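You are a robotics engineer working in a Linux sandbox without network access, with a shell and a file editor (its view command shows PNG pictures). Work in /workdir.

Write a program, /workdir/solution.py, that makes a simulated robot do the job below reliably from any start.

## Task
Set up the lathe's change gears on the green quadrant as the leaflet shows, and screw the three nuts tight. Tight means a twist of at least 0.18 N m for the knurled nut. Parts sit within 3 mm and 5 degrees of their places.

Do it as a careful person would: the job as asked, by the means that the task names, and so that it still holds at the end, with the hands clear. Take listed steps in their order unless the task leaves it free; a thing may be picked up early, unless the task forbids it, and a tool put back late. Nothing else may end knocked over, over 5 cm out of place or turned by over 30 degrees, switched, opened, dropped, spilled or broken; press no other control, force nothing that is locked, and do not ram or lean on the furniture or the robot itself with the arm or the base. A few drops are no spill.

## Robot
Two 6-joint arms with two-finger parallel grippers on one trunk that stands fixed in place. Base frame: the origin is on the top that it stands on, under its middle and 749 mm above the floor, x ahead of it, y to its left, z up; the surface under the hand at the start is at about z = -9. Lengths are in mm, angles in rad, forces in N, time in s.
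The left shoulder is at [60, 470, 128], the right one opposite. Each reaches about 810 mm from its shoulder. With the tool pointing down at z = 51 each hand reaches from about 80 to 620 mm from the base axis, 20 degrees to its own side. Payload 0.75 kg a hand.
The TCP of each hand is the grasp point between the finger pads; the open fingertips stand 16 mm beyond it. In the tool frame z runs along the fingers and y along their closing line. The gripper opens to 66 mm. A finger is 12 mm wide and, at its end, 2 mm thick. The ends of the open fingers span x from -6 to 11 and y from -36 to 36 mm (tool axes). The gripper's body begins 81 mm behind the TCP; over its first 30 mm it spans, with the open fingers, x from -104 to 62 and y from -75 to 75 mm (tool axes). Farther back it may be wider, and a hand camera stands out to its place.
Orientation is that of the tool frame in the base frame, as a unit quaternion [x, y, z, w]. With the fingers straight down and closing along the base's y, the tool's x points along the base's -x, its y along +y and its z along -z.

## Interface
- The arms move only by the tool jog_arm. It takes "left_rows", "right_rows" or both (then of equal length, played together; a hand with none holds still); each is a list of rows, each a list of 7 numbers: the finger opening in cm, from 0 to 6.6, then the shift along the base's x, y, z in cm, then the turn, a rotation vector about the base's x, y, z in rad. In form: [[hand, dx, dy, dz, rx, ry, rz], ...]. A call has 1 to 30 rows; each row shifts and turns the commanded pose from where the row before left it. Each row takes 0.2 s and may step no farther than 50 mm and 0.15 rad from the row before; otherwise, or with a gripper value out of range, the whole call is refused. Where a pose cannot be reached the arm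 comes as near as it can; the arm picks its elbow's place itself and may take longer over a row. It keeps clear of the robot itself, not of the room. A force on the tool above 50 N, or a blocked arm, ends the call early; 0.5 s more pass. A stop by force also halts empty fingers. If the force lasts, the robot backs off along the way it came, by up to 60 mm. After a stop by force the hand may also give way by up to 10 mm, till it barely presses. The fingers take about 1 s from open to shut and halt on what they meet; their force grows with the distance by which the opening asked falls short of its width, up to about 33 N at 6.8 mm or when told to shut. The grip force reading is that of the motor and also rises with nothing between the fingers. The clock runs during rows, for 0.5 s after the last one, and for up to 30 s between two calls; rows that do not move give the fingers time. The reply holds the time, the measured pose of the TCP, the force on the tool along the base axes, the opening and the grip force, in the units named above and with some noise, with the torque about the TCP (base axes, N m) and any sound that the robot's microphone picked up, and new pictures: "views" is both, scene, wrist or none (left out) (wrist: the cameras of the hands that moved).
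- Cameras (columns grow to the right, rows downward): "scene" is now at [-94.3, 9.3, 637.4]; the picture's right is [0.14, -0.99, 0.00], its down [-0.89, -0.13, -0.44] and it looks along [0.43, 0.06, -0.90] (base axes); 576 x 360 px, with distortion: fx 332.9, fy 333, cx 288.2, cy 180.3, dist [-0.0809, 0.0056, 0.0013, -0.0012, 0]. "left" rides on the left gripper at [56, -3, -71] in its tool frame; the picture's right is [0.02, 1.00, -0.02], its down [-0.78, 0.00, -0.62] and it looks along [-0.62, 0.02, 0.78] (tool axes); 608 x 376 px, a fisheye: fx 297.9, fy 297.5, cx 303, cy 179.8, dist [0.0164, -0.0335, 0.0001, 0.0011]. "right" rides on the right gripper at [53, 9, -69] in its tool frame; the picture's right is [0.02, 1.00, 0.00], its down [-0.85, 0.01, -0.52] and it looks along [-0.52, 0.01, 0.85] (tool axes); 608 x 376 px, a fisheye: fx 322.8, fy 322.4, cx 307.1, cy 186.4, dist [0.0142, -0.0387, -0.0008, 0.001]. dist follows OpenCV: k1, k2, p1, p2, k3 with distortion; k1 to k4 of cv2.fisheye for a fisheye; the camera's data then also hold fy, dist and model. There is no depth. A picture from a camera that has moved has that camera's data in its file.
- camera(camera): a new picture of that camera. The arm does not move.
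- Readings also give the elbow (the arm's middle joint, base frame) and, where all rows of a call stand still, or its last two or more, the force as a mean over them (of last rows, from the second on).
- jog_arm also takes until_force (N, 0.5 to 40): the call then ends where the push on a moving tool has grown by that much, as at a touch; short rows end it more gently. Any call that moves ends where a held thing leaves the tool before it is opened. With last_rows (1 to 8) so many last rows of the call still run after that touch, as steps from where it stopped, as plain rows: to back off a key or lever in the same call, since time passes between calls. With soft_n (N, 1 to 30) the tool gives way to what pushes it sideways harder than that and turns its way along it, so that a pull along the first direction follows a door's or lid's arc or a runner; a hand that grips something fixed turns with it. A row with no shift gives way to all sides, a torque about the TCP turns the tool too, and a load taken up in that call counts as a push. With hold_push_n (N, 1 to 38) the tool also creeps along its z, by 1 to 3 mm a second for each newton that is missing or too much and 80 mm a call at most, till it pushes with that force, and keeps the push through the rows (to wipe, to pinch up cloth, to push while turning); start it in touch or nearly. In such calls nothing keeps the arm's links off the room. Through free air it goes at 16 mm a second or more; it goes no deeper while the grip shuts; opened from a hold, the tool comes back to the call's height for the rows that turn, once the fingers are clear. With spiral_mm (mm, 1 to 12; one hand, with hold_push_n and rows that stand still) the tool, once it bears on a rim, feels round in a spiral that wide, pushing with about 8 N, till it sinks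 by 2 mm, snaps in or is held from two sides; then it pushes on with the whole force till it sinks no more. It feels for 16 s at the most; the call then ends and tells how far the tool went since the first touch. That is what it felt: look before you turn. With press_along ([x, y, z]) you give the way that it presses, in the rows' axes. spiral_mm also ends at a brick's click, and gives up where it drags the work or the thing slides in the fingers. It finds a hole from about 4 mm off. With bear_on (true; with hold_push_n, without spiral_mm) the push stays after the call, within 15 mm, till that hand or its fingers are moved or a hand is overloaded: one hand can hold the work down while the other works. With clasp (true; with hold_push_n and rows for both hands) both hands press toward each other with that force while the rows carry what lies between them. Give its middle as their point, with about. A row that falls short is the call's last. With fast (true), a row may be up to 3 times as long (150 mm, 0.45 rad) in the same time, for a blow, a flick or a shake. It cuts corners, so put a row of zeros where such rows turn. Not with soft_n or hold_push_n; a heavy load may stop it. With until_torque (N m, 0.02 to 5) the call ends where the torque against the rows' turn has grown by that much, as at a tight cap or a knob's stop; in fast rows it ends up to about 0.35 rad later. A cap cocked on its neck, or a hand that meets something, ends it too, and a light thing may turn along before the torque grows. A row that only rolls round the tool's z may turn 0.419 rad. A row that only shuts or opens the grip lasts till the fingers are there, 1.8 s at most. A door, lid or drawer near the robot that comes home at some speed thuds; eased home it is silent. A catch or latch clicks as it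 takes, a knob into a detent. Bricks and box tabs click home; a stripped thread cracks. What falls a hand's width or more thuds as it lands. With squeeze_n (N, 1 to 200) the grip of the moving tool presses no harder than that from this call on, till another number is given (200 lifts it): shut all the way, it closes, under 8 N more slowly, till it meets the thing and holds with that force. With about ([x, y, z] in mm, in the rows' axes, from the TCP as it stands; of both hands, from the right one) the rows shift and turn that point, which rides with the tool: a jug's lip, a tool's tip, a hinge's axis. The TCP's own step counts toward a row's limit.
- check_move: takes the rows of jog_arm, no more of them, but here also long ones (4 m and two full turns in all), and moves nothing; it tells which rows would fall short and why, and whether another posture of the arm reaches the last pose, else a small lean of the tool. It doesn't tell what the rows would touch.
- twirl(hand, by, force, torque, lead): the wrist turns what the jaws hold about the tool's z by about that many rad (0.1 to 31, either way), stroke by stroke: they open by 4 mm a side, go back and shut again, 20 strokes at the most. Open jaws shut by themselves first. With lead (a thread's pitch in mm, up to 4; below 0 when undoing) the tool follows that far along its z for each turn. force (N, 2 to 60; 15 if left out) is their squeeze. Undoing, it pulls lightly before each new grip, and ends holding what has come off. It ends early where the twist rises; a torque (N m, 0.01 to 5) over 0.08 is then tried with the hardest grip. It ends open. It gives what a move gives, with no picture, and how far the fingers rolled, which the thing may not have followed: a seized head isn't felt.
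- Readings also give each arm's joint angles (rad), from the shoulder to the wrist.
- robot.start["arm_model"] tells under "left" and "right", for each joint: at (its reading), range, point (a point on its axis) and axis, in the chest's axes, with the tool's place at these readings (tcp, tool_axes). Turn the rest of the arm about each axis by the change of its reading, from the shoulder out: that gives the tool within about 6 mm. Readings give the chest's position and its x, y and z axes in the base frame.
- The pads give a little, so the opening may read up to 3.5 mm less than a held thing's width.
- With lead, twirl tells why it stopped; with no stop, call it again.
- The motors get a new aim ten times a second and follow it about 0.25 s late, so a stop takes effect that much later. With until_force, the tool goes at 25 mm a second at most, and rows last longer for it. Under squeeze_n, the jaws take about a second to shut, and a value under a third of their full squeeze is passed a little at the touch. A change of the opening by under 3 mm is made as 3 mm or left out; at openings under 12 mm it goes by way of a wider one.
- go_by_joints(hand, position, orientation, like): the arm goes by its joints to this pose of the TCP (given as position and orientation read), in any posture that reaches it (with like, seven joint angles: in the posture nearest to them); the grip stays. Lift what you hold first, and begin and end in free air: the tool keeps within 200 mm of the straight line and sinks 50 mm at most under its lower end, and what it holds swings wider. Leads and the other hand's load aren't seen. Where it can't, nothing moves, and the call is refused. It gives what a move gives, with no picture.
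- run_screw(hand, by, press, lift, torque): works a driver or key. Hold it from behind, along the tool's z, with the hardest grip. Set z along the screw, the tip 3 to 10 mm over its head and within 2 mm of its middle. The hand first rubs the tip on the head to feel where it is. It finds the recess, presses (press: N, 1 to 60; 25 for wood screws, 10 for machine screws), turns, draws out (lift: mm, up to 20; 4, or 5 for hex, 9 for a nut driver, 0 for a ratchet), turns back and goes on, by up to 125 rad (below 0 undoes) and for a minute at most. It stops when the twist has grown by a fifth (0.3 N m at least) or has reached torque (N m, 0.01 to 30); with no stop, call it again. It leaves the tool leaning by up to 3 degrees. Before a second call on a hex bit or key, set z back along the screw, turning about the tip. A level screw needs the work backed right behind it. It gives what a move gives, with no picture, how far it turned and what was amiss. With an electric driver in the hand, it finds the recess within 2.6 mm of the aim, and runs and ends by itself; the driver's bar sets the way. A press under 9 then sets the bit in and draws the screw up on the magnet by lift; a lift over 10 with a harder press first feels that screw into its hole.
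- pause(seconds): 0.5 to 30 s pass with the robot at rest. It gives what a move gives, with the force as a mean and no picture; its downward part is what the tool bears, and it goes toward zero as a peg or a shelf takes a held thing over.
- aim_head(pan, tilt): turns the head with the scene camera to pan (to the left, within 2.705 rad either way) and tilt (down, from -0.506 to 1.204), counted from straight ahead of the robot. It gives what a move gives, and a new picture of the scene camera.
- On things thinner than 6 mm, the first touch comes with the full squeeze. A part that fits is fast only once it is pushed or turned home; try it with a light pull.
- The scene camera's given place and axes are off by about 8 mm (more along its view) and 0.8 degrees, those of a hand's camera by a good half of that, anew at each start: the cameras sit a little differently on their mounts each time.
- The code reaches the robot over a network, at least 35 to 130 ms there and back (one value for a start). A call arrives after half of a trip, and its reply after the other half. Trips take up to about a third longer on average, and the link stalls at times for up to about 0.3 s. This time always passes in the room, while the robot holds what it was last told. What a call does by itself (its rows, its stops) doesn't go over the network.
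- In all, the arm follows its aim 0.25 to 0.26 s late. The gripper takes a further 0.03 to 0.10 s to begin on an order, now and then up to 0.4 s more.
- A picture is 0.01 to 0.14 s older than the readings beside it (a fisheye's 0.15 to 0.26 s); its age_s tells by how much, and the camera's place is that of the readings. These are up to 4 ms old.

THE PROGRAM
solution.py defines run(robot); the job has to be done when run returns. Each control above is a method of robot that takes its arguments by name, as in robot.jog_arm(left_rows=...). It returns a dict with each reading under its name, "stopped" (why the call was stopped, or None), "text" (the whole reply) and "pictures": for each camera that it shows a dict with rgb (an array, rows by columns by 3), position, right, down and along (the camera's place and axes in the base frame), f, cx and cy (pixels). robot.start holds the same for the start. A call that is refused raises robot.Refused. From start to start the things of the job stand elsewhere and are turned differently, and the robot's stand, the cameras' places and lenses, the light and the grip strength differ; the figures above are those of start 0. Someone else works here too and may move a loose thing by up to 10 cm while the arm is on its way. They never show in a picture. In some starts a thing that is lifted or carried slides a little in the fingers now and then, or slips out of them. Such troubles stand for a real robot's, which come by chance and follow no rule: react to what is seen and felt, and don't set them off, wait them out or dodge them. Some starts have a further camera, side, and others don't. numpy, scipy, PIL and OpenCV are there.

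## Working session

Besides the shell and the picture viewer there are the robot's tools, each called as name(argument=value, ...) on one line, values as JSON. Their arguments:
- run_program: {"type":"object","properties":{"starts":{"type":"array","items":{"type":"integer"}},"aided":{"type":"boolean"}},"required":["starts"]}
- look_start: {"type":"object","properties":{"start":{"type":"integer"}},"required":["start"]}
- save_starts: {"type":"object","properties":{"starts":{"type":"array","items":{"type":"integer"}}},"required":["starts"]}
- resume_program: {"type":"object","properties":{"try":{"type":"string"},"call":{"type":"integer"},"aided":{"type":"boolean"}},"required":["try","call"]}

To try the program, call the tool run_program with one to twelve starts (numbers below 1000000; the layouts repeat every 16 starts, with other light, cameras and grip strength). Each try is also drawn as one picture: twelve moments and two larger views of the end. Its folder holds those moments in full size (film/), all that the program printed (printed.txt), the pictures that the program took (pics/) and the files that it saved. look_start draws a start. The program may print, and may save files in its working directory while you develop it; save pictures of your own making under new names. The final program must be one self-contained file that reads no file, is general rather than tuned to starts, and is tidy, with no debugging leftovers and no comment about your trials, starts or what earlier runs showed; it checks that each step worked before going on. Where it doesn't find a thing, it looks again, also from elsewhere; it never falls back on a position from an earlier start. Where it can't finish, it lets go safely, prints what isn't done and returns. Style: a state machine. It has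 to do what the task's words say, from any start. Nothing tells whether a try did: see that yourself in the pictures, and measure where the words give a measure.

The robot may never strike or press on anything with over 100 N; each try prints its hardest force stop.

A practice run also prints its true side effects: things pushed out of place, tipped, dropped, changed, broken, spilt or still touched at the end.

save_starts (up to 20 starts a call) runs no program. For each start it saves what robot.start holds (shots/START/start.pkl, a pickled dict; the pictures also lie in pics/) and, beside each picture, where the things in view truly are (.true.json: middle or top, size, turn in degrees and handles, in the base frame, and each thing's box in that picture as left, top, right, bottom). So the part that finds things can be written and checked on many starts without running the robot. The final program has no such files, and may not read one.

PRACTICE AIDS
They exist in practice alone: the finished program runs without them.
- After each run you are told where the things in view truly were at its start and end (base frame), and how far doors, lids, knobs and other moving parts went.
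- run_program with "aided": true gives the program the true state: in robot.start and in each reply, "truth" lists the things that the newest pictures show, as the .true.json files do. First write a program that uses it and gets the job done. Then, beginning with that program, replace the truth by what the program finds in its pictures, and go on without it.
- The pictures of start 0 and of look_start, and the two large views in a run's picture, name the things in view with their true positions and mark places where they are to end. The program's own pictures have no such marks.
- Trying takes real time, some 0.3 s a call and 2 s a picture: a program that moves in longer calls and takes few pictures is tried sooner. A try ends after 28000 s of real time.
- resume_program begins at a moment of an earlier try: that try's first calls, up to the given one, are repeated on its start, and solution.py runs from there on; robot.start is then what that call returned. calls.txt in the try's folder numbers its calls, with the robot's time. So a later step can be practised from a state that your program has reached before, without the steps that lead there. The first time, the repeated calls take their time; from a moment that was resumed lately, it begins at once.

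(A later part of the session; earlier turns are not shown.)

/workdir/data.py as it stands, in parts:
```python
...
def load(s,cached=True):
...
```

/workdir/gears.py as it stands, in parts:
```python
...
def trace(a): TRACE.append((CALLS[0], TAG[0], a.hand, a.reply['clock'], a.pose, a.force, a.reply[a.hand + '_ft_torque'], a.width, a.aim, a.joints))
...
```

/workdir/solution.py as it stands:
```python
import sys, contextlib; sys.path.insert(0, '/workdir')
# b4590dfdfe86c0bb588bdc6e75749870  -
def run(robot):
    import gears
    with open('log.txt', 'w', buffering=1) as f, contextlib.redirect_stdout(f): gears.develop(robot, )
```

```bash
cd /workdir; cut -c1-170 runs/027_start2/log.txt
```

```text
0 prepare 5 calibrate   agreed [173 180 100 135  99  60  49  54  72 151 152 152  85 112  81  62  70  68 107 127] bench -5.3
  quadrant [255.  -85.2  26.8] -1.687 1.068
72 survey == bush on the first stud
73 approach   seen right cost 0.2 unlike 1.7 sure 0.81 [ 144.6 -136.2] [ 0.6 -0.4]
79 grasp   shut w -1.2 sure 0.52 [ 0.3  0.2 -0.9] [-0.  -1.4 -1.  -1.4  3.2 -0. ]
91 carry   hover sure 0.51 [ 0.1 -0.3  0.2  0.7  0.3 -0. ] stretch 474
97 thread   lowered 0.8 of 2.0 [ 0.6 -0.3] [-2.1 -2.7  6.6]
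139 inspect   after sure 0.53 [ 0.2  0.1 -0.1]
141 survey == bush on the middle stud
144 approach   seen left cost 3.6 unlike 1.6 sure 0.76 [175.7 253.9] [1.3 0.7]
149 grasp   shut w -1.2 sure 0.43 [ 0.6  0.3 -0.7] [ 0.5 -1.3 -0.1 -6.1 -1.2 -0.1]
159 set_down   put [160.2  28.2] 0.9 [ 0.2  0.9 13.3]
180 survey == bush on the middle stud
185 approach   seen right cost 0.4 unlike 1.8 sure 0.68 [161.   31.2] [0.8 1.1]
189 grasp   shut w -1.4 sure 0.47 [ 0.4  0.3 -0.9] [ 0.1  0.5 -0.   5.3  2.7 -2. ]
203 carry   hover sure 0.44 [ 0.3 -0.3 -0.1  0.   1.1 -0. ] stretch 431
208 thread   lowered 0.6 of 2.0 [ 0.3 -0.2] [-4.2 -1.8  9.4]
250 inspect   after sure 0.54 [-0.1  0.1  0. ]
252 survey == bush on the last stud
255 approach   seen left cost 4.1 unlike 1.2 sure 0.65 [417.9  49.2] [0.  0.4]
259 grasp   shut w -1.7 sure 0.47 [0.2 0.2 0. ] [-0.2  0.2  0.  -4.6  0.1 -0.5]
269 set_down   put [160.6  27.1] 1.2 [-0.7 -1.3  6. ]
288 survey == bush on the last stud
293 approach   seen right cost 0.9 unlike 1.8 sure 0.76 [159.   27.9] [1.  0.4]
297 grasp   shut w -1.2 sure 0.39 [ 0.4  0.4 -1. ] [-0.6 -0.6  0.8 -4.8 -0.  -0. ]
307 carry   hover sure 0.38 [ 0.1  0.1 -0.  -0.2  0.7  0. ] stretch 390
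313 thread   lowered 0.6 of 2.0 [0.7 0.1] [-4.7 -4.8 10.6]
352 inspect   after sure 0.66 [-0.3 -0.4 -0. ]
354 survey == iron gear on the middle stud
357 approach   seen right cost 1.0 unlike 1.2 sure 0.80 [ 429.3 -133.9] [ 1.1 -0. ]
362 grasp   shut w 0.1 sure 0.76 [ 0.4  0.3 -0.5] [-0.1  0.3  0.1  0.2 -0.9  1.8]
grasp: the right arm was stopped: stopped in row 9 (right hand): the held thing left the tool; the commanded pose is now the measured one
372 recover
375 survey == iron gear on the middle stud
379 approach   seen right cost 3.1 unlike 1.1 sure 0.78 [ 421.1 -148.2] [0.4 0.1]
384 grasp   shut w 0.1 sure 0.75 [ 0.3  0.4 -0.5] [-0.9  0.4  0.5  0.9  1.  -3.1]
399 carry   hover sure 0.60 [ 0.2 -0.1 -0.1 -0.   0.3  2.9] stretch 431
404 thread   lowered 18.0 of 18.9 [ 0.2 -0.2] [-0.8 -4.  16. ]
442 press   pressed -0.6 [0.7 0.6] [-1.7 -1.3 39. ]
469 inspect   after sure 0.81 [ 0.1 -0.   0.3]
471 survey == steel gear on the first stud
474 approach   seen right cost 5.4 unlike 0.8 sure 0.97 [ 187.6 -352.5] [-0.5 -1.1]
479 grasp grasp: the right arm was stopped: out of reach
480 recover
482 survey == steel gear on the first stud
486 approach   seen left cost 9.5 unlike 5.3 sure 0.14 [428.6 119. ] [0.4 2.4]
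approach: no steel gear lies where one seemed to
493 recover
495 survey == steel gear on the first stud
498 approach   seen right cost 9.1 unlike 0.8 sure 0.98 [ 187.8 -351.3] [-0.4  0.2]
506 grasp   shut w -0.5 sure 0.88 [ 0.2  0.3 -0.3] [-0.4  0.6  0.4  3.7  1.3 -1.9]
516 set_down   put [ 383.7 -225.7] 0.8 [-2.3 -3.3  7.1]
537 survey == steel gear on the first stud
542 approach   seen right cost 0.0 unlike 1.2 sure 0.81 [ 385.6 -225.3] [ 0.4 -0.5]
546 grasp   shut w -0.5 sure 0.32 [ 1.2 -0.8  0.3] [-0.2 -0.1 -0.4  1.5 -1.4  0.5]
561 carry   hover sure 0.64 [ -0.8   0.8  -0.4   0.2  -0.4 -34.7] stretch 474
566 thread   lowered 16.7 of 18.9 [-0.3  0.5] [-0.3 -3.  14.8]
597 press   pressed -0.5 [0.1 0.5] [-0.9 -0.5 38.1]
629 inspect   after sure 0.79 [-0.4 -0.1  0.3]
631 survey == collar on the last stud
634 approach   seen left cost 3.0 unlike 1.4 sure 0.85 [309.8 165.2] [-0.  -0.1]
638 grasp   shut w -1.6 sure 0.38 [0.1 0.2 0.7] [ 0.5  0.2  0.5 -1.3  1.2  5.3]
649 set_down   put [146.   42.9] 0.2 [-1.  -0.5  7.1]
668 survey == collar on the last stud
673 approach   seen right cost 0.9 unlike 1.5 sure 0.92 [145.1  45.8] [0.1 0.6]
677 grasp   shut w -1.3 sure 0.48 [0.5 0.1 0.1] [ 0.5 -0.4 -0.2  1.2 -0.5 -2.1]
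686 carry   hover sure 0.36 [-0.1  0.5 -0.5 -0.  -0.3  0. ] stretch 390
691 thread   lowered 16.7 of 18.9 [ 0.2 -0.4] [ 1.  -1.2 15.3]
725 press   pressed -0.5 [0. 0.] [ 0.8  3.8 38.6]
754 inspect   after sure 0.55 [-0.8 -0.6  0.1]
756 survey == brass gear on the middle stud
759 approach   seen left cost 3.0 unlike 0.7 sure 0.91 [276.7  76.6] [0.7 0.1]
763 grasp   shut w -0.7 sure 0.40 [ 0.7  0.4 -0.4] [ 0.  -0.6  1.  -2.3 -0.8  2.6]
777 set_down   put [145.6  42.3] 1.3 [0.3 2.2 8.5]
796 survey == brass gear on the middle stud
801 approach   seen right cost 0.4 unlike 2.1 sure 0.95 [145.9  45.3] [0.1 1. ]
805 grasp   shut w -0.4 sure 0.62 [ 0.3  0.1 -0.3] [ 0.5  0.9  1.   2.3  1.9 -0.7]
816 carry   hover sure 0.62 [ 0.5 -0.1 -0.6 -0.1 -0.3  1.5] stretch 431
822 thread   lowered 0.4 of 8.2 [ 0.2 -0.2] [-0.4 -2.8 17.1]
855 press   pressed -0.7 [0.8 0.6] [-2.8 -4.4 39.1]
886 inspect   after sure 0.91 [-0.4 -0.5  0.4]
888 survey == fibre gear on the last stud
891 approach   seen left cost 3.2 unlike 0.6 sure 0.80 [355.1  59.4] [-0.8  0.2]
895 grasp   shut w -0.8 sure 0.64 [-0.6  0.3 -0.8] [-0.   0.7 -2.3  0.1 -5.2 -0.2]
914 set_down   put [145.6  57.8] 0.9 [-1.   3.6  9.1]
934 survey == fibre gear on the last stud
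939 approach   seen right cost 1.1 unlike 2.0 sure 0.82 [145.1  60.5] [-0.6  0.5]
943 grasp   shut w -0.5 sure 0.70 [ 0.6  0.3 -0.2] [ 0.7  0.4  1.   1.1  0.5 -4.2]
954 carry   hover sure 0.64 [ 0.6 -0.2 -0.3  0.2 -0.3  4.8] stretch 390
959 thread   lowered 0.8 of 8.2 [ 0.2 -0.1] [-2.2 -2.1 15.1]
999 press   pressed -0.5 [-0.1 -0.1] [ 0.3  0.6 37.6]
1030 inspect   after sure 0.84 [-0.7 -0.7  0.5]
1032 survey == collar on the first stud
1035 approach   seen left cost 0.6 unlike 1.4 sure 0.85 [216.1 164.2] [0.3 0.4]
1039 grasp   shut w -1.3 sure 0.40 [-0.1  0.4  0.2] [ 0.5 -0.3  0.6 -0.7 -3.2  7.9]
1049 carry   hover sure 0.42 [ 0.2 -0.3 -0.6 -0.4 -0.4  0. ] stretch 548
1054 thread   lowered 0.0 of 8.2 [-0.2  0.5] [-0.9  3.1 15.2]
1093 press   pressed -1.3 [0.4 0.6] [ 0.  -2.5 36.1]
1131 inspect   after sure 0.60 [0.3 0.4 0.4]
1133 survey == tie bar on the middle stud
1136 approach   seen right cost 4.7 unlike 0.2 sure 0.59 [ 88.2 -61.7] [2.2 0.3]
1142 grasp   shut w -0.8 sure 0.50 [-0.   0.2 -0.8] [-0.9 -0.1 -0.4 -2.8  0.9 -6.6]
1154 set_down   put [ 348.2 -285.2] 0.4 [-0.7 -0.3  8.5]
1174 survey == tie bar on the middle stud
1178 approach   seen right cost 0.2 unlike 0.2 sure 0.47 [ 371.1 -285. ] [1.1 1. ]
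1182 grasp   shut w -0.5 sure 0.42 [0.3 0.6 0.1] [ 0.4 -0.1  0.8  1.1  1.8 -6.9]
1193 carry   hover sure 0.52 [ 0.2 -0.3 -0.3 -0.1  1.1 -4.1] stretch 431
1199 thread   lowered 0.7 of 2.0 [ 0.6 -0.6] [-3.9 -0.9  9.7]
1233 inspect   after sure 0.61 [-0.   0.3  0.1]
1235 survey == nut on the first stud
1238 approach   seen right cost 0.5 unlike 1.1 sure 0.84 [  64.1 -214.3] [-1.3  0.7]
1244 grasp   shut w -1.0 sure 0.56 [ 0.2  0.1 -0.3] [ 0.6  0.4 -0.6  2.  -0.4  0.6]
1253 carry   hover sure 0.31 [-0.3  0.3 -0.2 -0.  -0.2  0. ] stretch 474
1260 thread   lowered 10.0 of 2.0 [-0.2 -0.2] [0.9 0.8 7.6]
1270 screw   stroke [-0.1 -1.  -7.8] [0.6 1.5 3.3] []
  stroke [0.  0.2 1.9] [0.2 1.2 5.9] []
  stroke [ 0.3 -0.2  0.3] [0.9 2.3 3.5] []
  stroke [ 0.2 -0.4  1.6] [ 0.8 -1.9  4.9] []
  stroke [ 0.2 -1.   0.6] [-1.7 -0.9  9.3] []
  stroke [ 0.2 -0.   1.3] [-0.3  0.8  3.8] []
  stroke [ 0.2 -0.3  2.2] [1.4 2.4 3.1] []
  stroke [ 0.3 -0.2  1.3] [-0.6  0.5  3.4] []
  stroke [ 2.8 -3.7  0.1] [ 2.8  6.5 -0.3] [0.43, 0.46, 0.35, 0.39, 0.46, 0.21, 0.37]
1483 inspect   after sure 0.64 [0.2 0.  0. ]
1485 survey == nut on the middle stud
1489 approach   seen right cost 0.8 unlike 1.4 sure 0.78 [158.2 -53.7] [-1.4  0.6]
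1494 grasp   shut w -1.3 sure 0.52 [ 0.   0.3 -0.3] [-0.1 -0.9  0.4  1.3  5.8  4.4]
1508 carry   hover sure 0.34 [ 0.5  0.1  0.2 -0.1  0.1 -0. ] stretch 431
1515 thread   lowered 11.1 of 2.0 [-0.9 -0.1] [2.6 1.7 7.7]
1532 screw   stroke [ 0.2 -1.  -7.7] [ 1.3 -0.5  2.4] []
  stroke [ 0.1 -0.2  1.2] [-0.2 -0.9  4.3] []
  stroke [ 0.3 -0.4  0.6] [-0.6 -0.3  2.3] []
  stroke [0.  0.5 2.4] [-4.1 -5.4 11.9] []
  stroke [ 0.  -0.2  1.4] [-1.7 -0.4  8.8] []
  stroke [0.4 0.1 1.5] [-3.3 -2.5 10.2] []
  stroke [ 0.2 -0.1  1.8] [-2.5  0.9  4.6] []
  stroke [0.5 0.3 2.1] [-1.2  0.2  5.1] []
  stroke [-0.2 -0.2  1.2] [-2.5 -1.2  0. ] [0.26, 0.4, 0.23, 0.32, 0.45, 0.34, 0.34]
1734 inspect   after sure 0.65 [-0.2  0.3 -0.1]
1736 survey == nut on the last stud
1740 approach   seen right cost 1.4 unlike 0.8 sure 0.74 [ 258.6 -328. ] [-1.6  1.4]
1744 grasp   shut w -1.6 sure 0.58 [ 0.1 -0.  -0.1] [0.8 0.1 0.1 2.6 2.1 1. ]
1754 carry   hover sure 0.41 [ 0.   0.3  0.2 -0.4 -0.   0. ] stretch 390
1761 thread   lowered 10.2 of 2.0 [-0.2  0.2] [-1.9 -0.7  8.2]
1780 screw   stroke [ 0.2 -1.  -7.3] [-0.3  0.5  1.3] []
  stroke [ 0.1 -0.   0.8] [0. 0. 7.] []
  stroke [ 0.4 -0.7  0.7] [-0.9 -1.5  2. ] []
  stroke [0.5 0.1 1.6] [-3.4 -4.5 10. ] []
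  stroke [0.3 0.1 0.5] [-2.  -4.5 13. ] []
  stroke [ 0.4 -0.9  1.1] [-0.9 -2.2  3.5] []
  stroke [0.3 0.1 1.9] [-1.6 -1.4  6.7] []
  stroke [ 0.4 -0.3  1.7] [-1.3 -2.4  8.9] []
  stroke [ 3.1 -4.7  0.9] [ 0.5 10.8  1.6] [0.2, 0.28, 0.42, 0.5, 0.33, 0.42, 0.25]
1982 inspect   after sure 0.52 [0.1 0.2 0.4]
1984 finish
cpu 77
```

View /workdir/runs/027_start2/film.png

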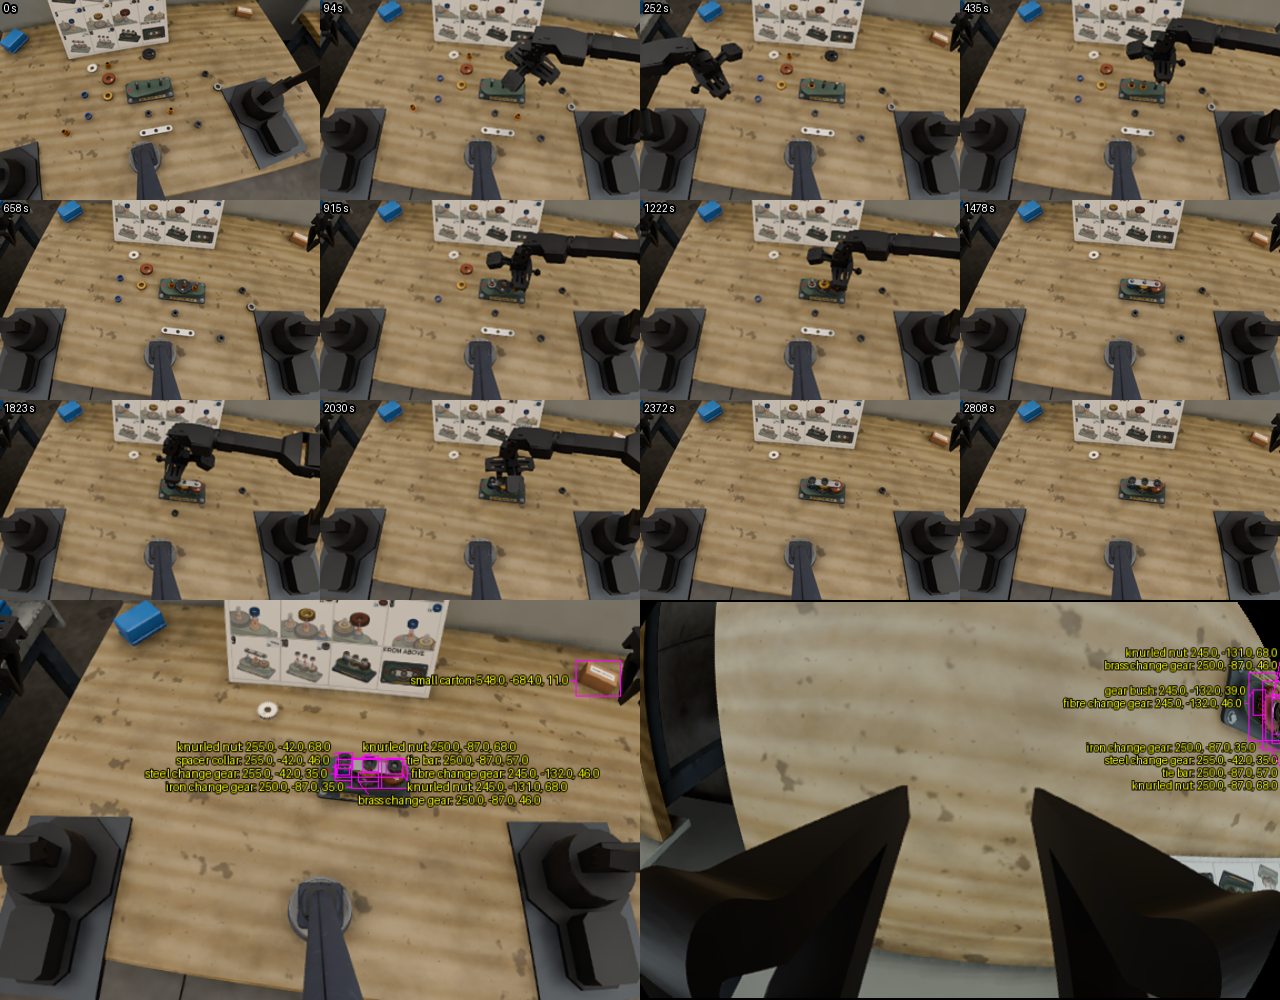

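```bash
cd /workdir && cat > tr.py <<'EOF'
import sys,pickle,glob
from gears import *
run,=glob.glob(f'/workdir/runs/{sys.argv[1]}'); a,b=map(int,sys.argv[2:4])
for n,tag,h,t,P,F,T,w,aim,q in pickle.load(open(run+'/trace.pkl','rb')):
    if a<=n<=b: print(n,tag[:5],h[0],P[:3,3],P[:2,2]*1e3,F,T,w,'%.2f %.0f'%(q[5],1e3*(aim[5]-q[5])))
EOF
python3 tr.py 027* 1468 1484; python3 tr.py 027* 1970 1982; python3 tr.py 027* 368 374; python3 tr.py 027* 476 481
```

```text
1468 screw r [260.9 -39.8  85. ] [-0.9 -1.6] [ 0.1 -0.3 -0.3] [-0.18, -0.04, 0.07] 25.7 -2.60 -17
1469 screw r [261.  -40.3  84.9] [1.8 0.4] [ 2.4  2.4 -0.5] [-0.22, -0.05, 0.08] 25.7 -2.11 -7
1470 screw r [260.8 -41.   85.2] [ 2.3 -2.3] [ 2.9  0.8 -0.7] [-0.24, 0.09, 0.05] 25.7 -1.60 -11
1471 screw r [260.5 -41.4  85.1] [4.1 1.5] [ 2.4  0.7 -0.3] [-0.17, 0.1, 0.06] 25.7 -1.10 -15
1472 screw r [259.9 -41.3  84.6] [1.5 0.2] [ 0.2 -3.4  0.4] [-0.05, -0.21, 0.03] 25.7 -0.60 -10
1473 screw r [259.4 -41.2  84.5] [ 1.7 -0.9] [-0.5 -3.9 -0.3] [-0.16, -0.16, 0.09] 25.7 -0.10 -16
1474 screw r [259.4 -41.3  84.4] [ 4.  -2.3] [-1.6 -2.5  1.8] [-0.27, -0.05, 0.05] 25.7 0.40 -16
1475 screw r [259.1 -40.8  84.4] [ 0.3 -6.3] [-1.  -6.8  2.8] [0.04, 0.03, 0.13] 25.7 0.90 -10
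1476 screw r [261.7 -40.8  84.4] [ 6.5 -3.8] [-0.8 -3.9  4.4] [0.02, -0.07, 0.43] 25.1 1.39 -5
1477 screw r [262.1 -41.3  84.3] [ 5.2 -4.8] [ 1.2 -1.8 -0.1] [0.12, -0.04, 0.46] 25.1 1.51 -4
1478 screw r [261.5 -41.3  84.1] [ 3.2 -4.3] [ 0.3 -2.   1.2] [0.1, -0.05, 0.35] 25.1 1.63 -4
1479 screw r [260.1 -40.4  84.1] [-0.3 -2. ] [ 1.1 -1.1 -0.4] [-0.16, 0.05, 0.39] 25.1 1.75 -3
1480 screw r [259.2 -39.8  83.9] [ 0.6 -1.4] [ 2.5  0.5 -0.4] [-0.17, 0.07, 0.46] 25.4 1.87 -1
1481 screw r [258.1 -38.4  84.1] [-3.6  5.8] [ 1.5  2.3 -0.2] [-0.1, 0.07, 0.21] 25.4 2.00 -11
1482 screw r [257.5 -37.   84.3] [-4.4 12. ] [ 2.8  6.5 -0.3] [-0.06, 0.06, 0.37] 25.1 2.11 -2
1483 screw r [257.8 -38.5  84. ] [-8.9  6.3] [ 1.   2.5 -0.4] [0.03, 0.03, 0.02] 35.1 2.12 -14
1484 inspe r [258.  -41.3 123.4] [ -9.7 -11.2] [-0.7 -0.8 -2.3] [0.05, 0.01, 0.02] 35.1 2.13 -23
1970 screw r [ 249.6 -129.8   84.2] [-1.7 -1.2] [-0.1 -2.6  2.9] [0.07, -0.14, 0.07] 25.4 -1.11 -9
1971 screw r [ 249.5 -129.8   84.1] [-2.3 -1. ] [-0.8 -2.8  4.5] [0.06, -0.17, 0.07] 25.4 -0.62 -3
1972 screw r [ 249.7 -129.9   84.1] [-3.  -0.3] [-0.6 -1.9  4.1] [-0.01, -0.26, 0.08] 25.4 -0.11 -6
1973 screw r [ 249.6 -129.9   84. ] [-4.   1.8] [-0.6 -2.   6.1] [-0.09, -0.11, 0.05] 25.4 0.38 -0
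1974 screw r [ 249.6 -129.8   83.8] [-4.9  3. ] [ 0.1 -1.3  7.4] [-0.27, -0.1, 0.07] 25.4 0.88 1
1975 screw r [ 249.7 -129.8   83.7] [-4.8  2.6] [ 0.4 -1.2  5.2] [0.04, 0.04, 0.2] 25.4 1.37 5
1976 screw r [ 249.7 -129.8   83.7] [-4.4  3.4] [-0.1 -2.6  1.4] [0.04, 0.0, 0.28] 25.4 1.49 5
1977 screw r [ 249.5 -129.7   83.7] [-4.   3.1] [-0.3 -1.7  0.4] [-0.04, 0.01, 0.42] 25.1 1.61 10
1978 screw r [ 248.4 -128.9   83.7] [0.8 2. ] [ 0.6 -0.2  2.8] [-0.1, 0.04, 0.5] 25.4 1.73 8
1979 screw r [ 247.9 -127.8   83.7] [-2.8  8.2] [0.1 0.4 0.7] [-0.09, 0.0, 0.33] 25.4 1.85 10
1980 screw r [ 247.1 -126.2   83.5] [-5.2 15. ] [-1.5  4.5  1.9] [-0.07, 0.05, 0.42] 25.1 1.97 5
1981 screw r [ 246.7 -125.    83.6] [-0.7 19.1] [ 0.5 10.8  1.6] [-0.03, 0.08, 0.25] 24.6 2.09 -1
1982 screw r [ 251.8 -133.    81.7] [-1.5 -1.6] [0.6 3.3 0.5] [0.04, 0.0, 0.06] 34.6 2.10 -7
368 grasp r [ 425.7 -132.7   13.6] [-3.5 -1.8] [0.3 0.7 0.8] [-0.03, 0.04, -0.05] 65.9 -2.16 -2
369 grasp r [ 426.9 -133.4   13. ] [-1.3 -0.5] [0.2 0.5 1.7] [-0.01, 0.0, -0.03] 65.9 -2.16 -1
370 grasp r [ 426.9 -133.5   12.7] [-0.9 -0.2] [-0.1  0.8  3.5] [0.16, -0.04, -0.02] 60.5 -2.16 -1
371 grasp r [ 426.9 -133.5   12.7] [-0.9 -0.2] [0.7 0.4 4.1] [0.11, -0.03, -0.02] 60.5 -2.16 -1
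372 grasp r [ 425.5 -136.2  102.7] [-13.8 -14.4] [-0.4 -1.6 -2.1] [0.01, -0.03, 0.04] 3.0 -2.16 -0
373 recov r [ 425.4 -136.3  103. ] [-13.8 -14.4] [-0.5 -0.2 -0.4] [0.0, -0.07, -0.04] 18.9 -2.16 0
374 recov r [ 424.5 -137.   121.1] [-29.3 -28.5] [-0.6 -1.1 -2.4] [0.02, -0.03, -0.03] 18.9 -2.16 -0
476 appro r [ 201.7 -371.7  149.2] [-6.  -6.4] [1.7 0.3 1.4] [-0.02, 0.02, -0.07] 53.2 -1.81 -340
477 appro r [ 186.9 -352.2  128.3] [-3.1 -6. ] [-0.1  0.1  0.4] [0.04, -0.01, -0.05] 53.2 -2.14 -7
478 appro r [ 183.9 -351.1   53.2] [ -9.7 -10.6] [ 0.2 -0.6  1.8] [-0.01, 0.06, 0.02] 53.2 -2.15 -6
479 appro r [ 183.9 -351.2   53.1] [ -8.8 -10. ] [ 0.6 -0.4  1.3] [-0.02, 0.05, 0.0] 53.2 -2.15 -6
480 grasp r [ 183.4 -350.7   46.7] [-7.8 -5.1] [0.6 0.3 0.9] [-0.07, -0.02, -0.06] 53.2 -2.15 5
481 recov r [ 182.1 -352.8  127.9] [-10.2  -8.8] [-0.6  0.1 -2.2] [0.03, -0.03, 0.03] 53.2 -2.15 -1
```

```bash
cd /workdir && wc -l src/* && cat build.sh && cat devtail.py
```

```text
  116 src/a_geometry.py
  104 src/b_shot.py
   76 src/c_model.py
  159 src/d_arm.py
  137 src/e_calib.py
   85 src/f_outline.py
   70 src/g_quadrant.py
  153 src/h_parts.py
  116 src/i_bench.py
  101 src/j_room.py
  371 src/k_job.py
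 1488 total
#!/bin/sh
# gears.py = dev build (with #D lines); final.py = clean build; "./build.sh dev" or "./build.sh final" also sets solution.py
cd /workdir; cat src/*.py devtail.py > gears.py; cat src/*.py | grep -v '#D$' > final.py
case "$1" in
dev) cat > solution.py <<END
import sys, contextlib; sys.path.insert(0, '/workdir')
# $(md5sum < gears.py)
def run(robot):
    import gears
    with open('log.txt', 'w', buffering=1) as f, contextlib.redirect_stdout(f): gears.develop(robot, $2)
END
;;
final) cp final.py solution.py;;
esac


import pickle, os, time, sys
np.set_printoptions(precision=1, suppress=True, linewidth=200)
S6 = np.array([1, 1, 1, 1e3, 1e3, 1e3]); REC = []; TRACE = []; STATES = []; CALLS = [0]; TAG = ['']
Arm.__getstate__ = lambda a: {k: v for k, v in a.__dict__.items() if k not in ('robot', 'reply')}
Job.__getstate__ = Arm.__getstate__
Shot.__getstate__ = lambda a: {k: v for k, v in a.__dict__.items() if k not in ('log', 'colours', 'fingers')}
Shot.__setstate__ = lambda a, d: a.__dict__.update(d, log=np.log(d['rgb'].astype(np.float32) + 10))
Chart.__getstate__ = lambda a: {k: v for k, v in a.__dict__.items() if k != 'points'}
class Counted:
    def __init__(s, r): s.r, s.start, s.Refused = r, r.start, r.Refused
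    def __getattr__(s, n):
        def f(**k):
            CALLS[0] += 1
            r = getattr(s.r, n)(**k)
            if r.get('heard'): print('  HEARD', CALLS[0], r['heard'])
            return r
        return f
def trace(a): TRACE.append((CALLS[0], TAG[0], a.hand, a.reply['clock'], a.pose, a.force, a.reply[a.hand + '_ft_torque'], a.width, a.aim, a.joints))
def say(job, state):
    import zlib
    TAG[0] = state.value; STATES.append((CALLS[0], state, zlib.compress(pickle.dumps(job), 1)))
    print(f'{CALLS[0]} {state.value}' + (f' == {job.step}' if state is State.SURVEY else ''), end='\n' if state in (State.SURVEY, State.RECOVER, State.FINISH) else ' ')
def keep(tag, shot, part, *text):
    REC.append((f'{CALLS[0]} {tag}', shot, pickle.loads(pickle.dumps(part)))); print(' ', tag, *text)
def dump(name, *things): pickle.dump(things, open(name + '.pkl', 'wb'))
def develop(robot, resume=None):
    robot = Counted(robot)
    try:
        if resume:
            CALLS[0], state, job = [s for s in pickle.load(open(f'/workdir/runs/{resume[0]}/states.pkl', 'rb')) if s[0] == resume[1]][-1]
            import zlib
            job = pickle.loads(zlib.decompress(job)); job.robot = robot
            for a in job.arms: a.robot = robot; a.note(robot.start)
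            Job.prepare = lambda self: state
            if len(resume) > 2: resume[2](job)
        else: job = Job(robot)
        job.run()
    finally:
        dump('shots', *REC); dump('trace', *TRACE); dump('states', *STATES); print('cpu %.0f' % time.process_time())
```

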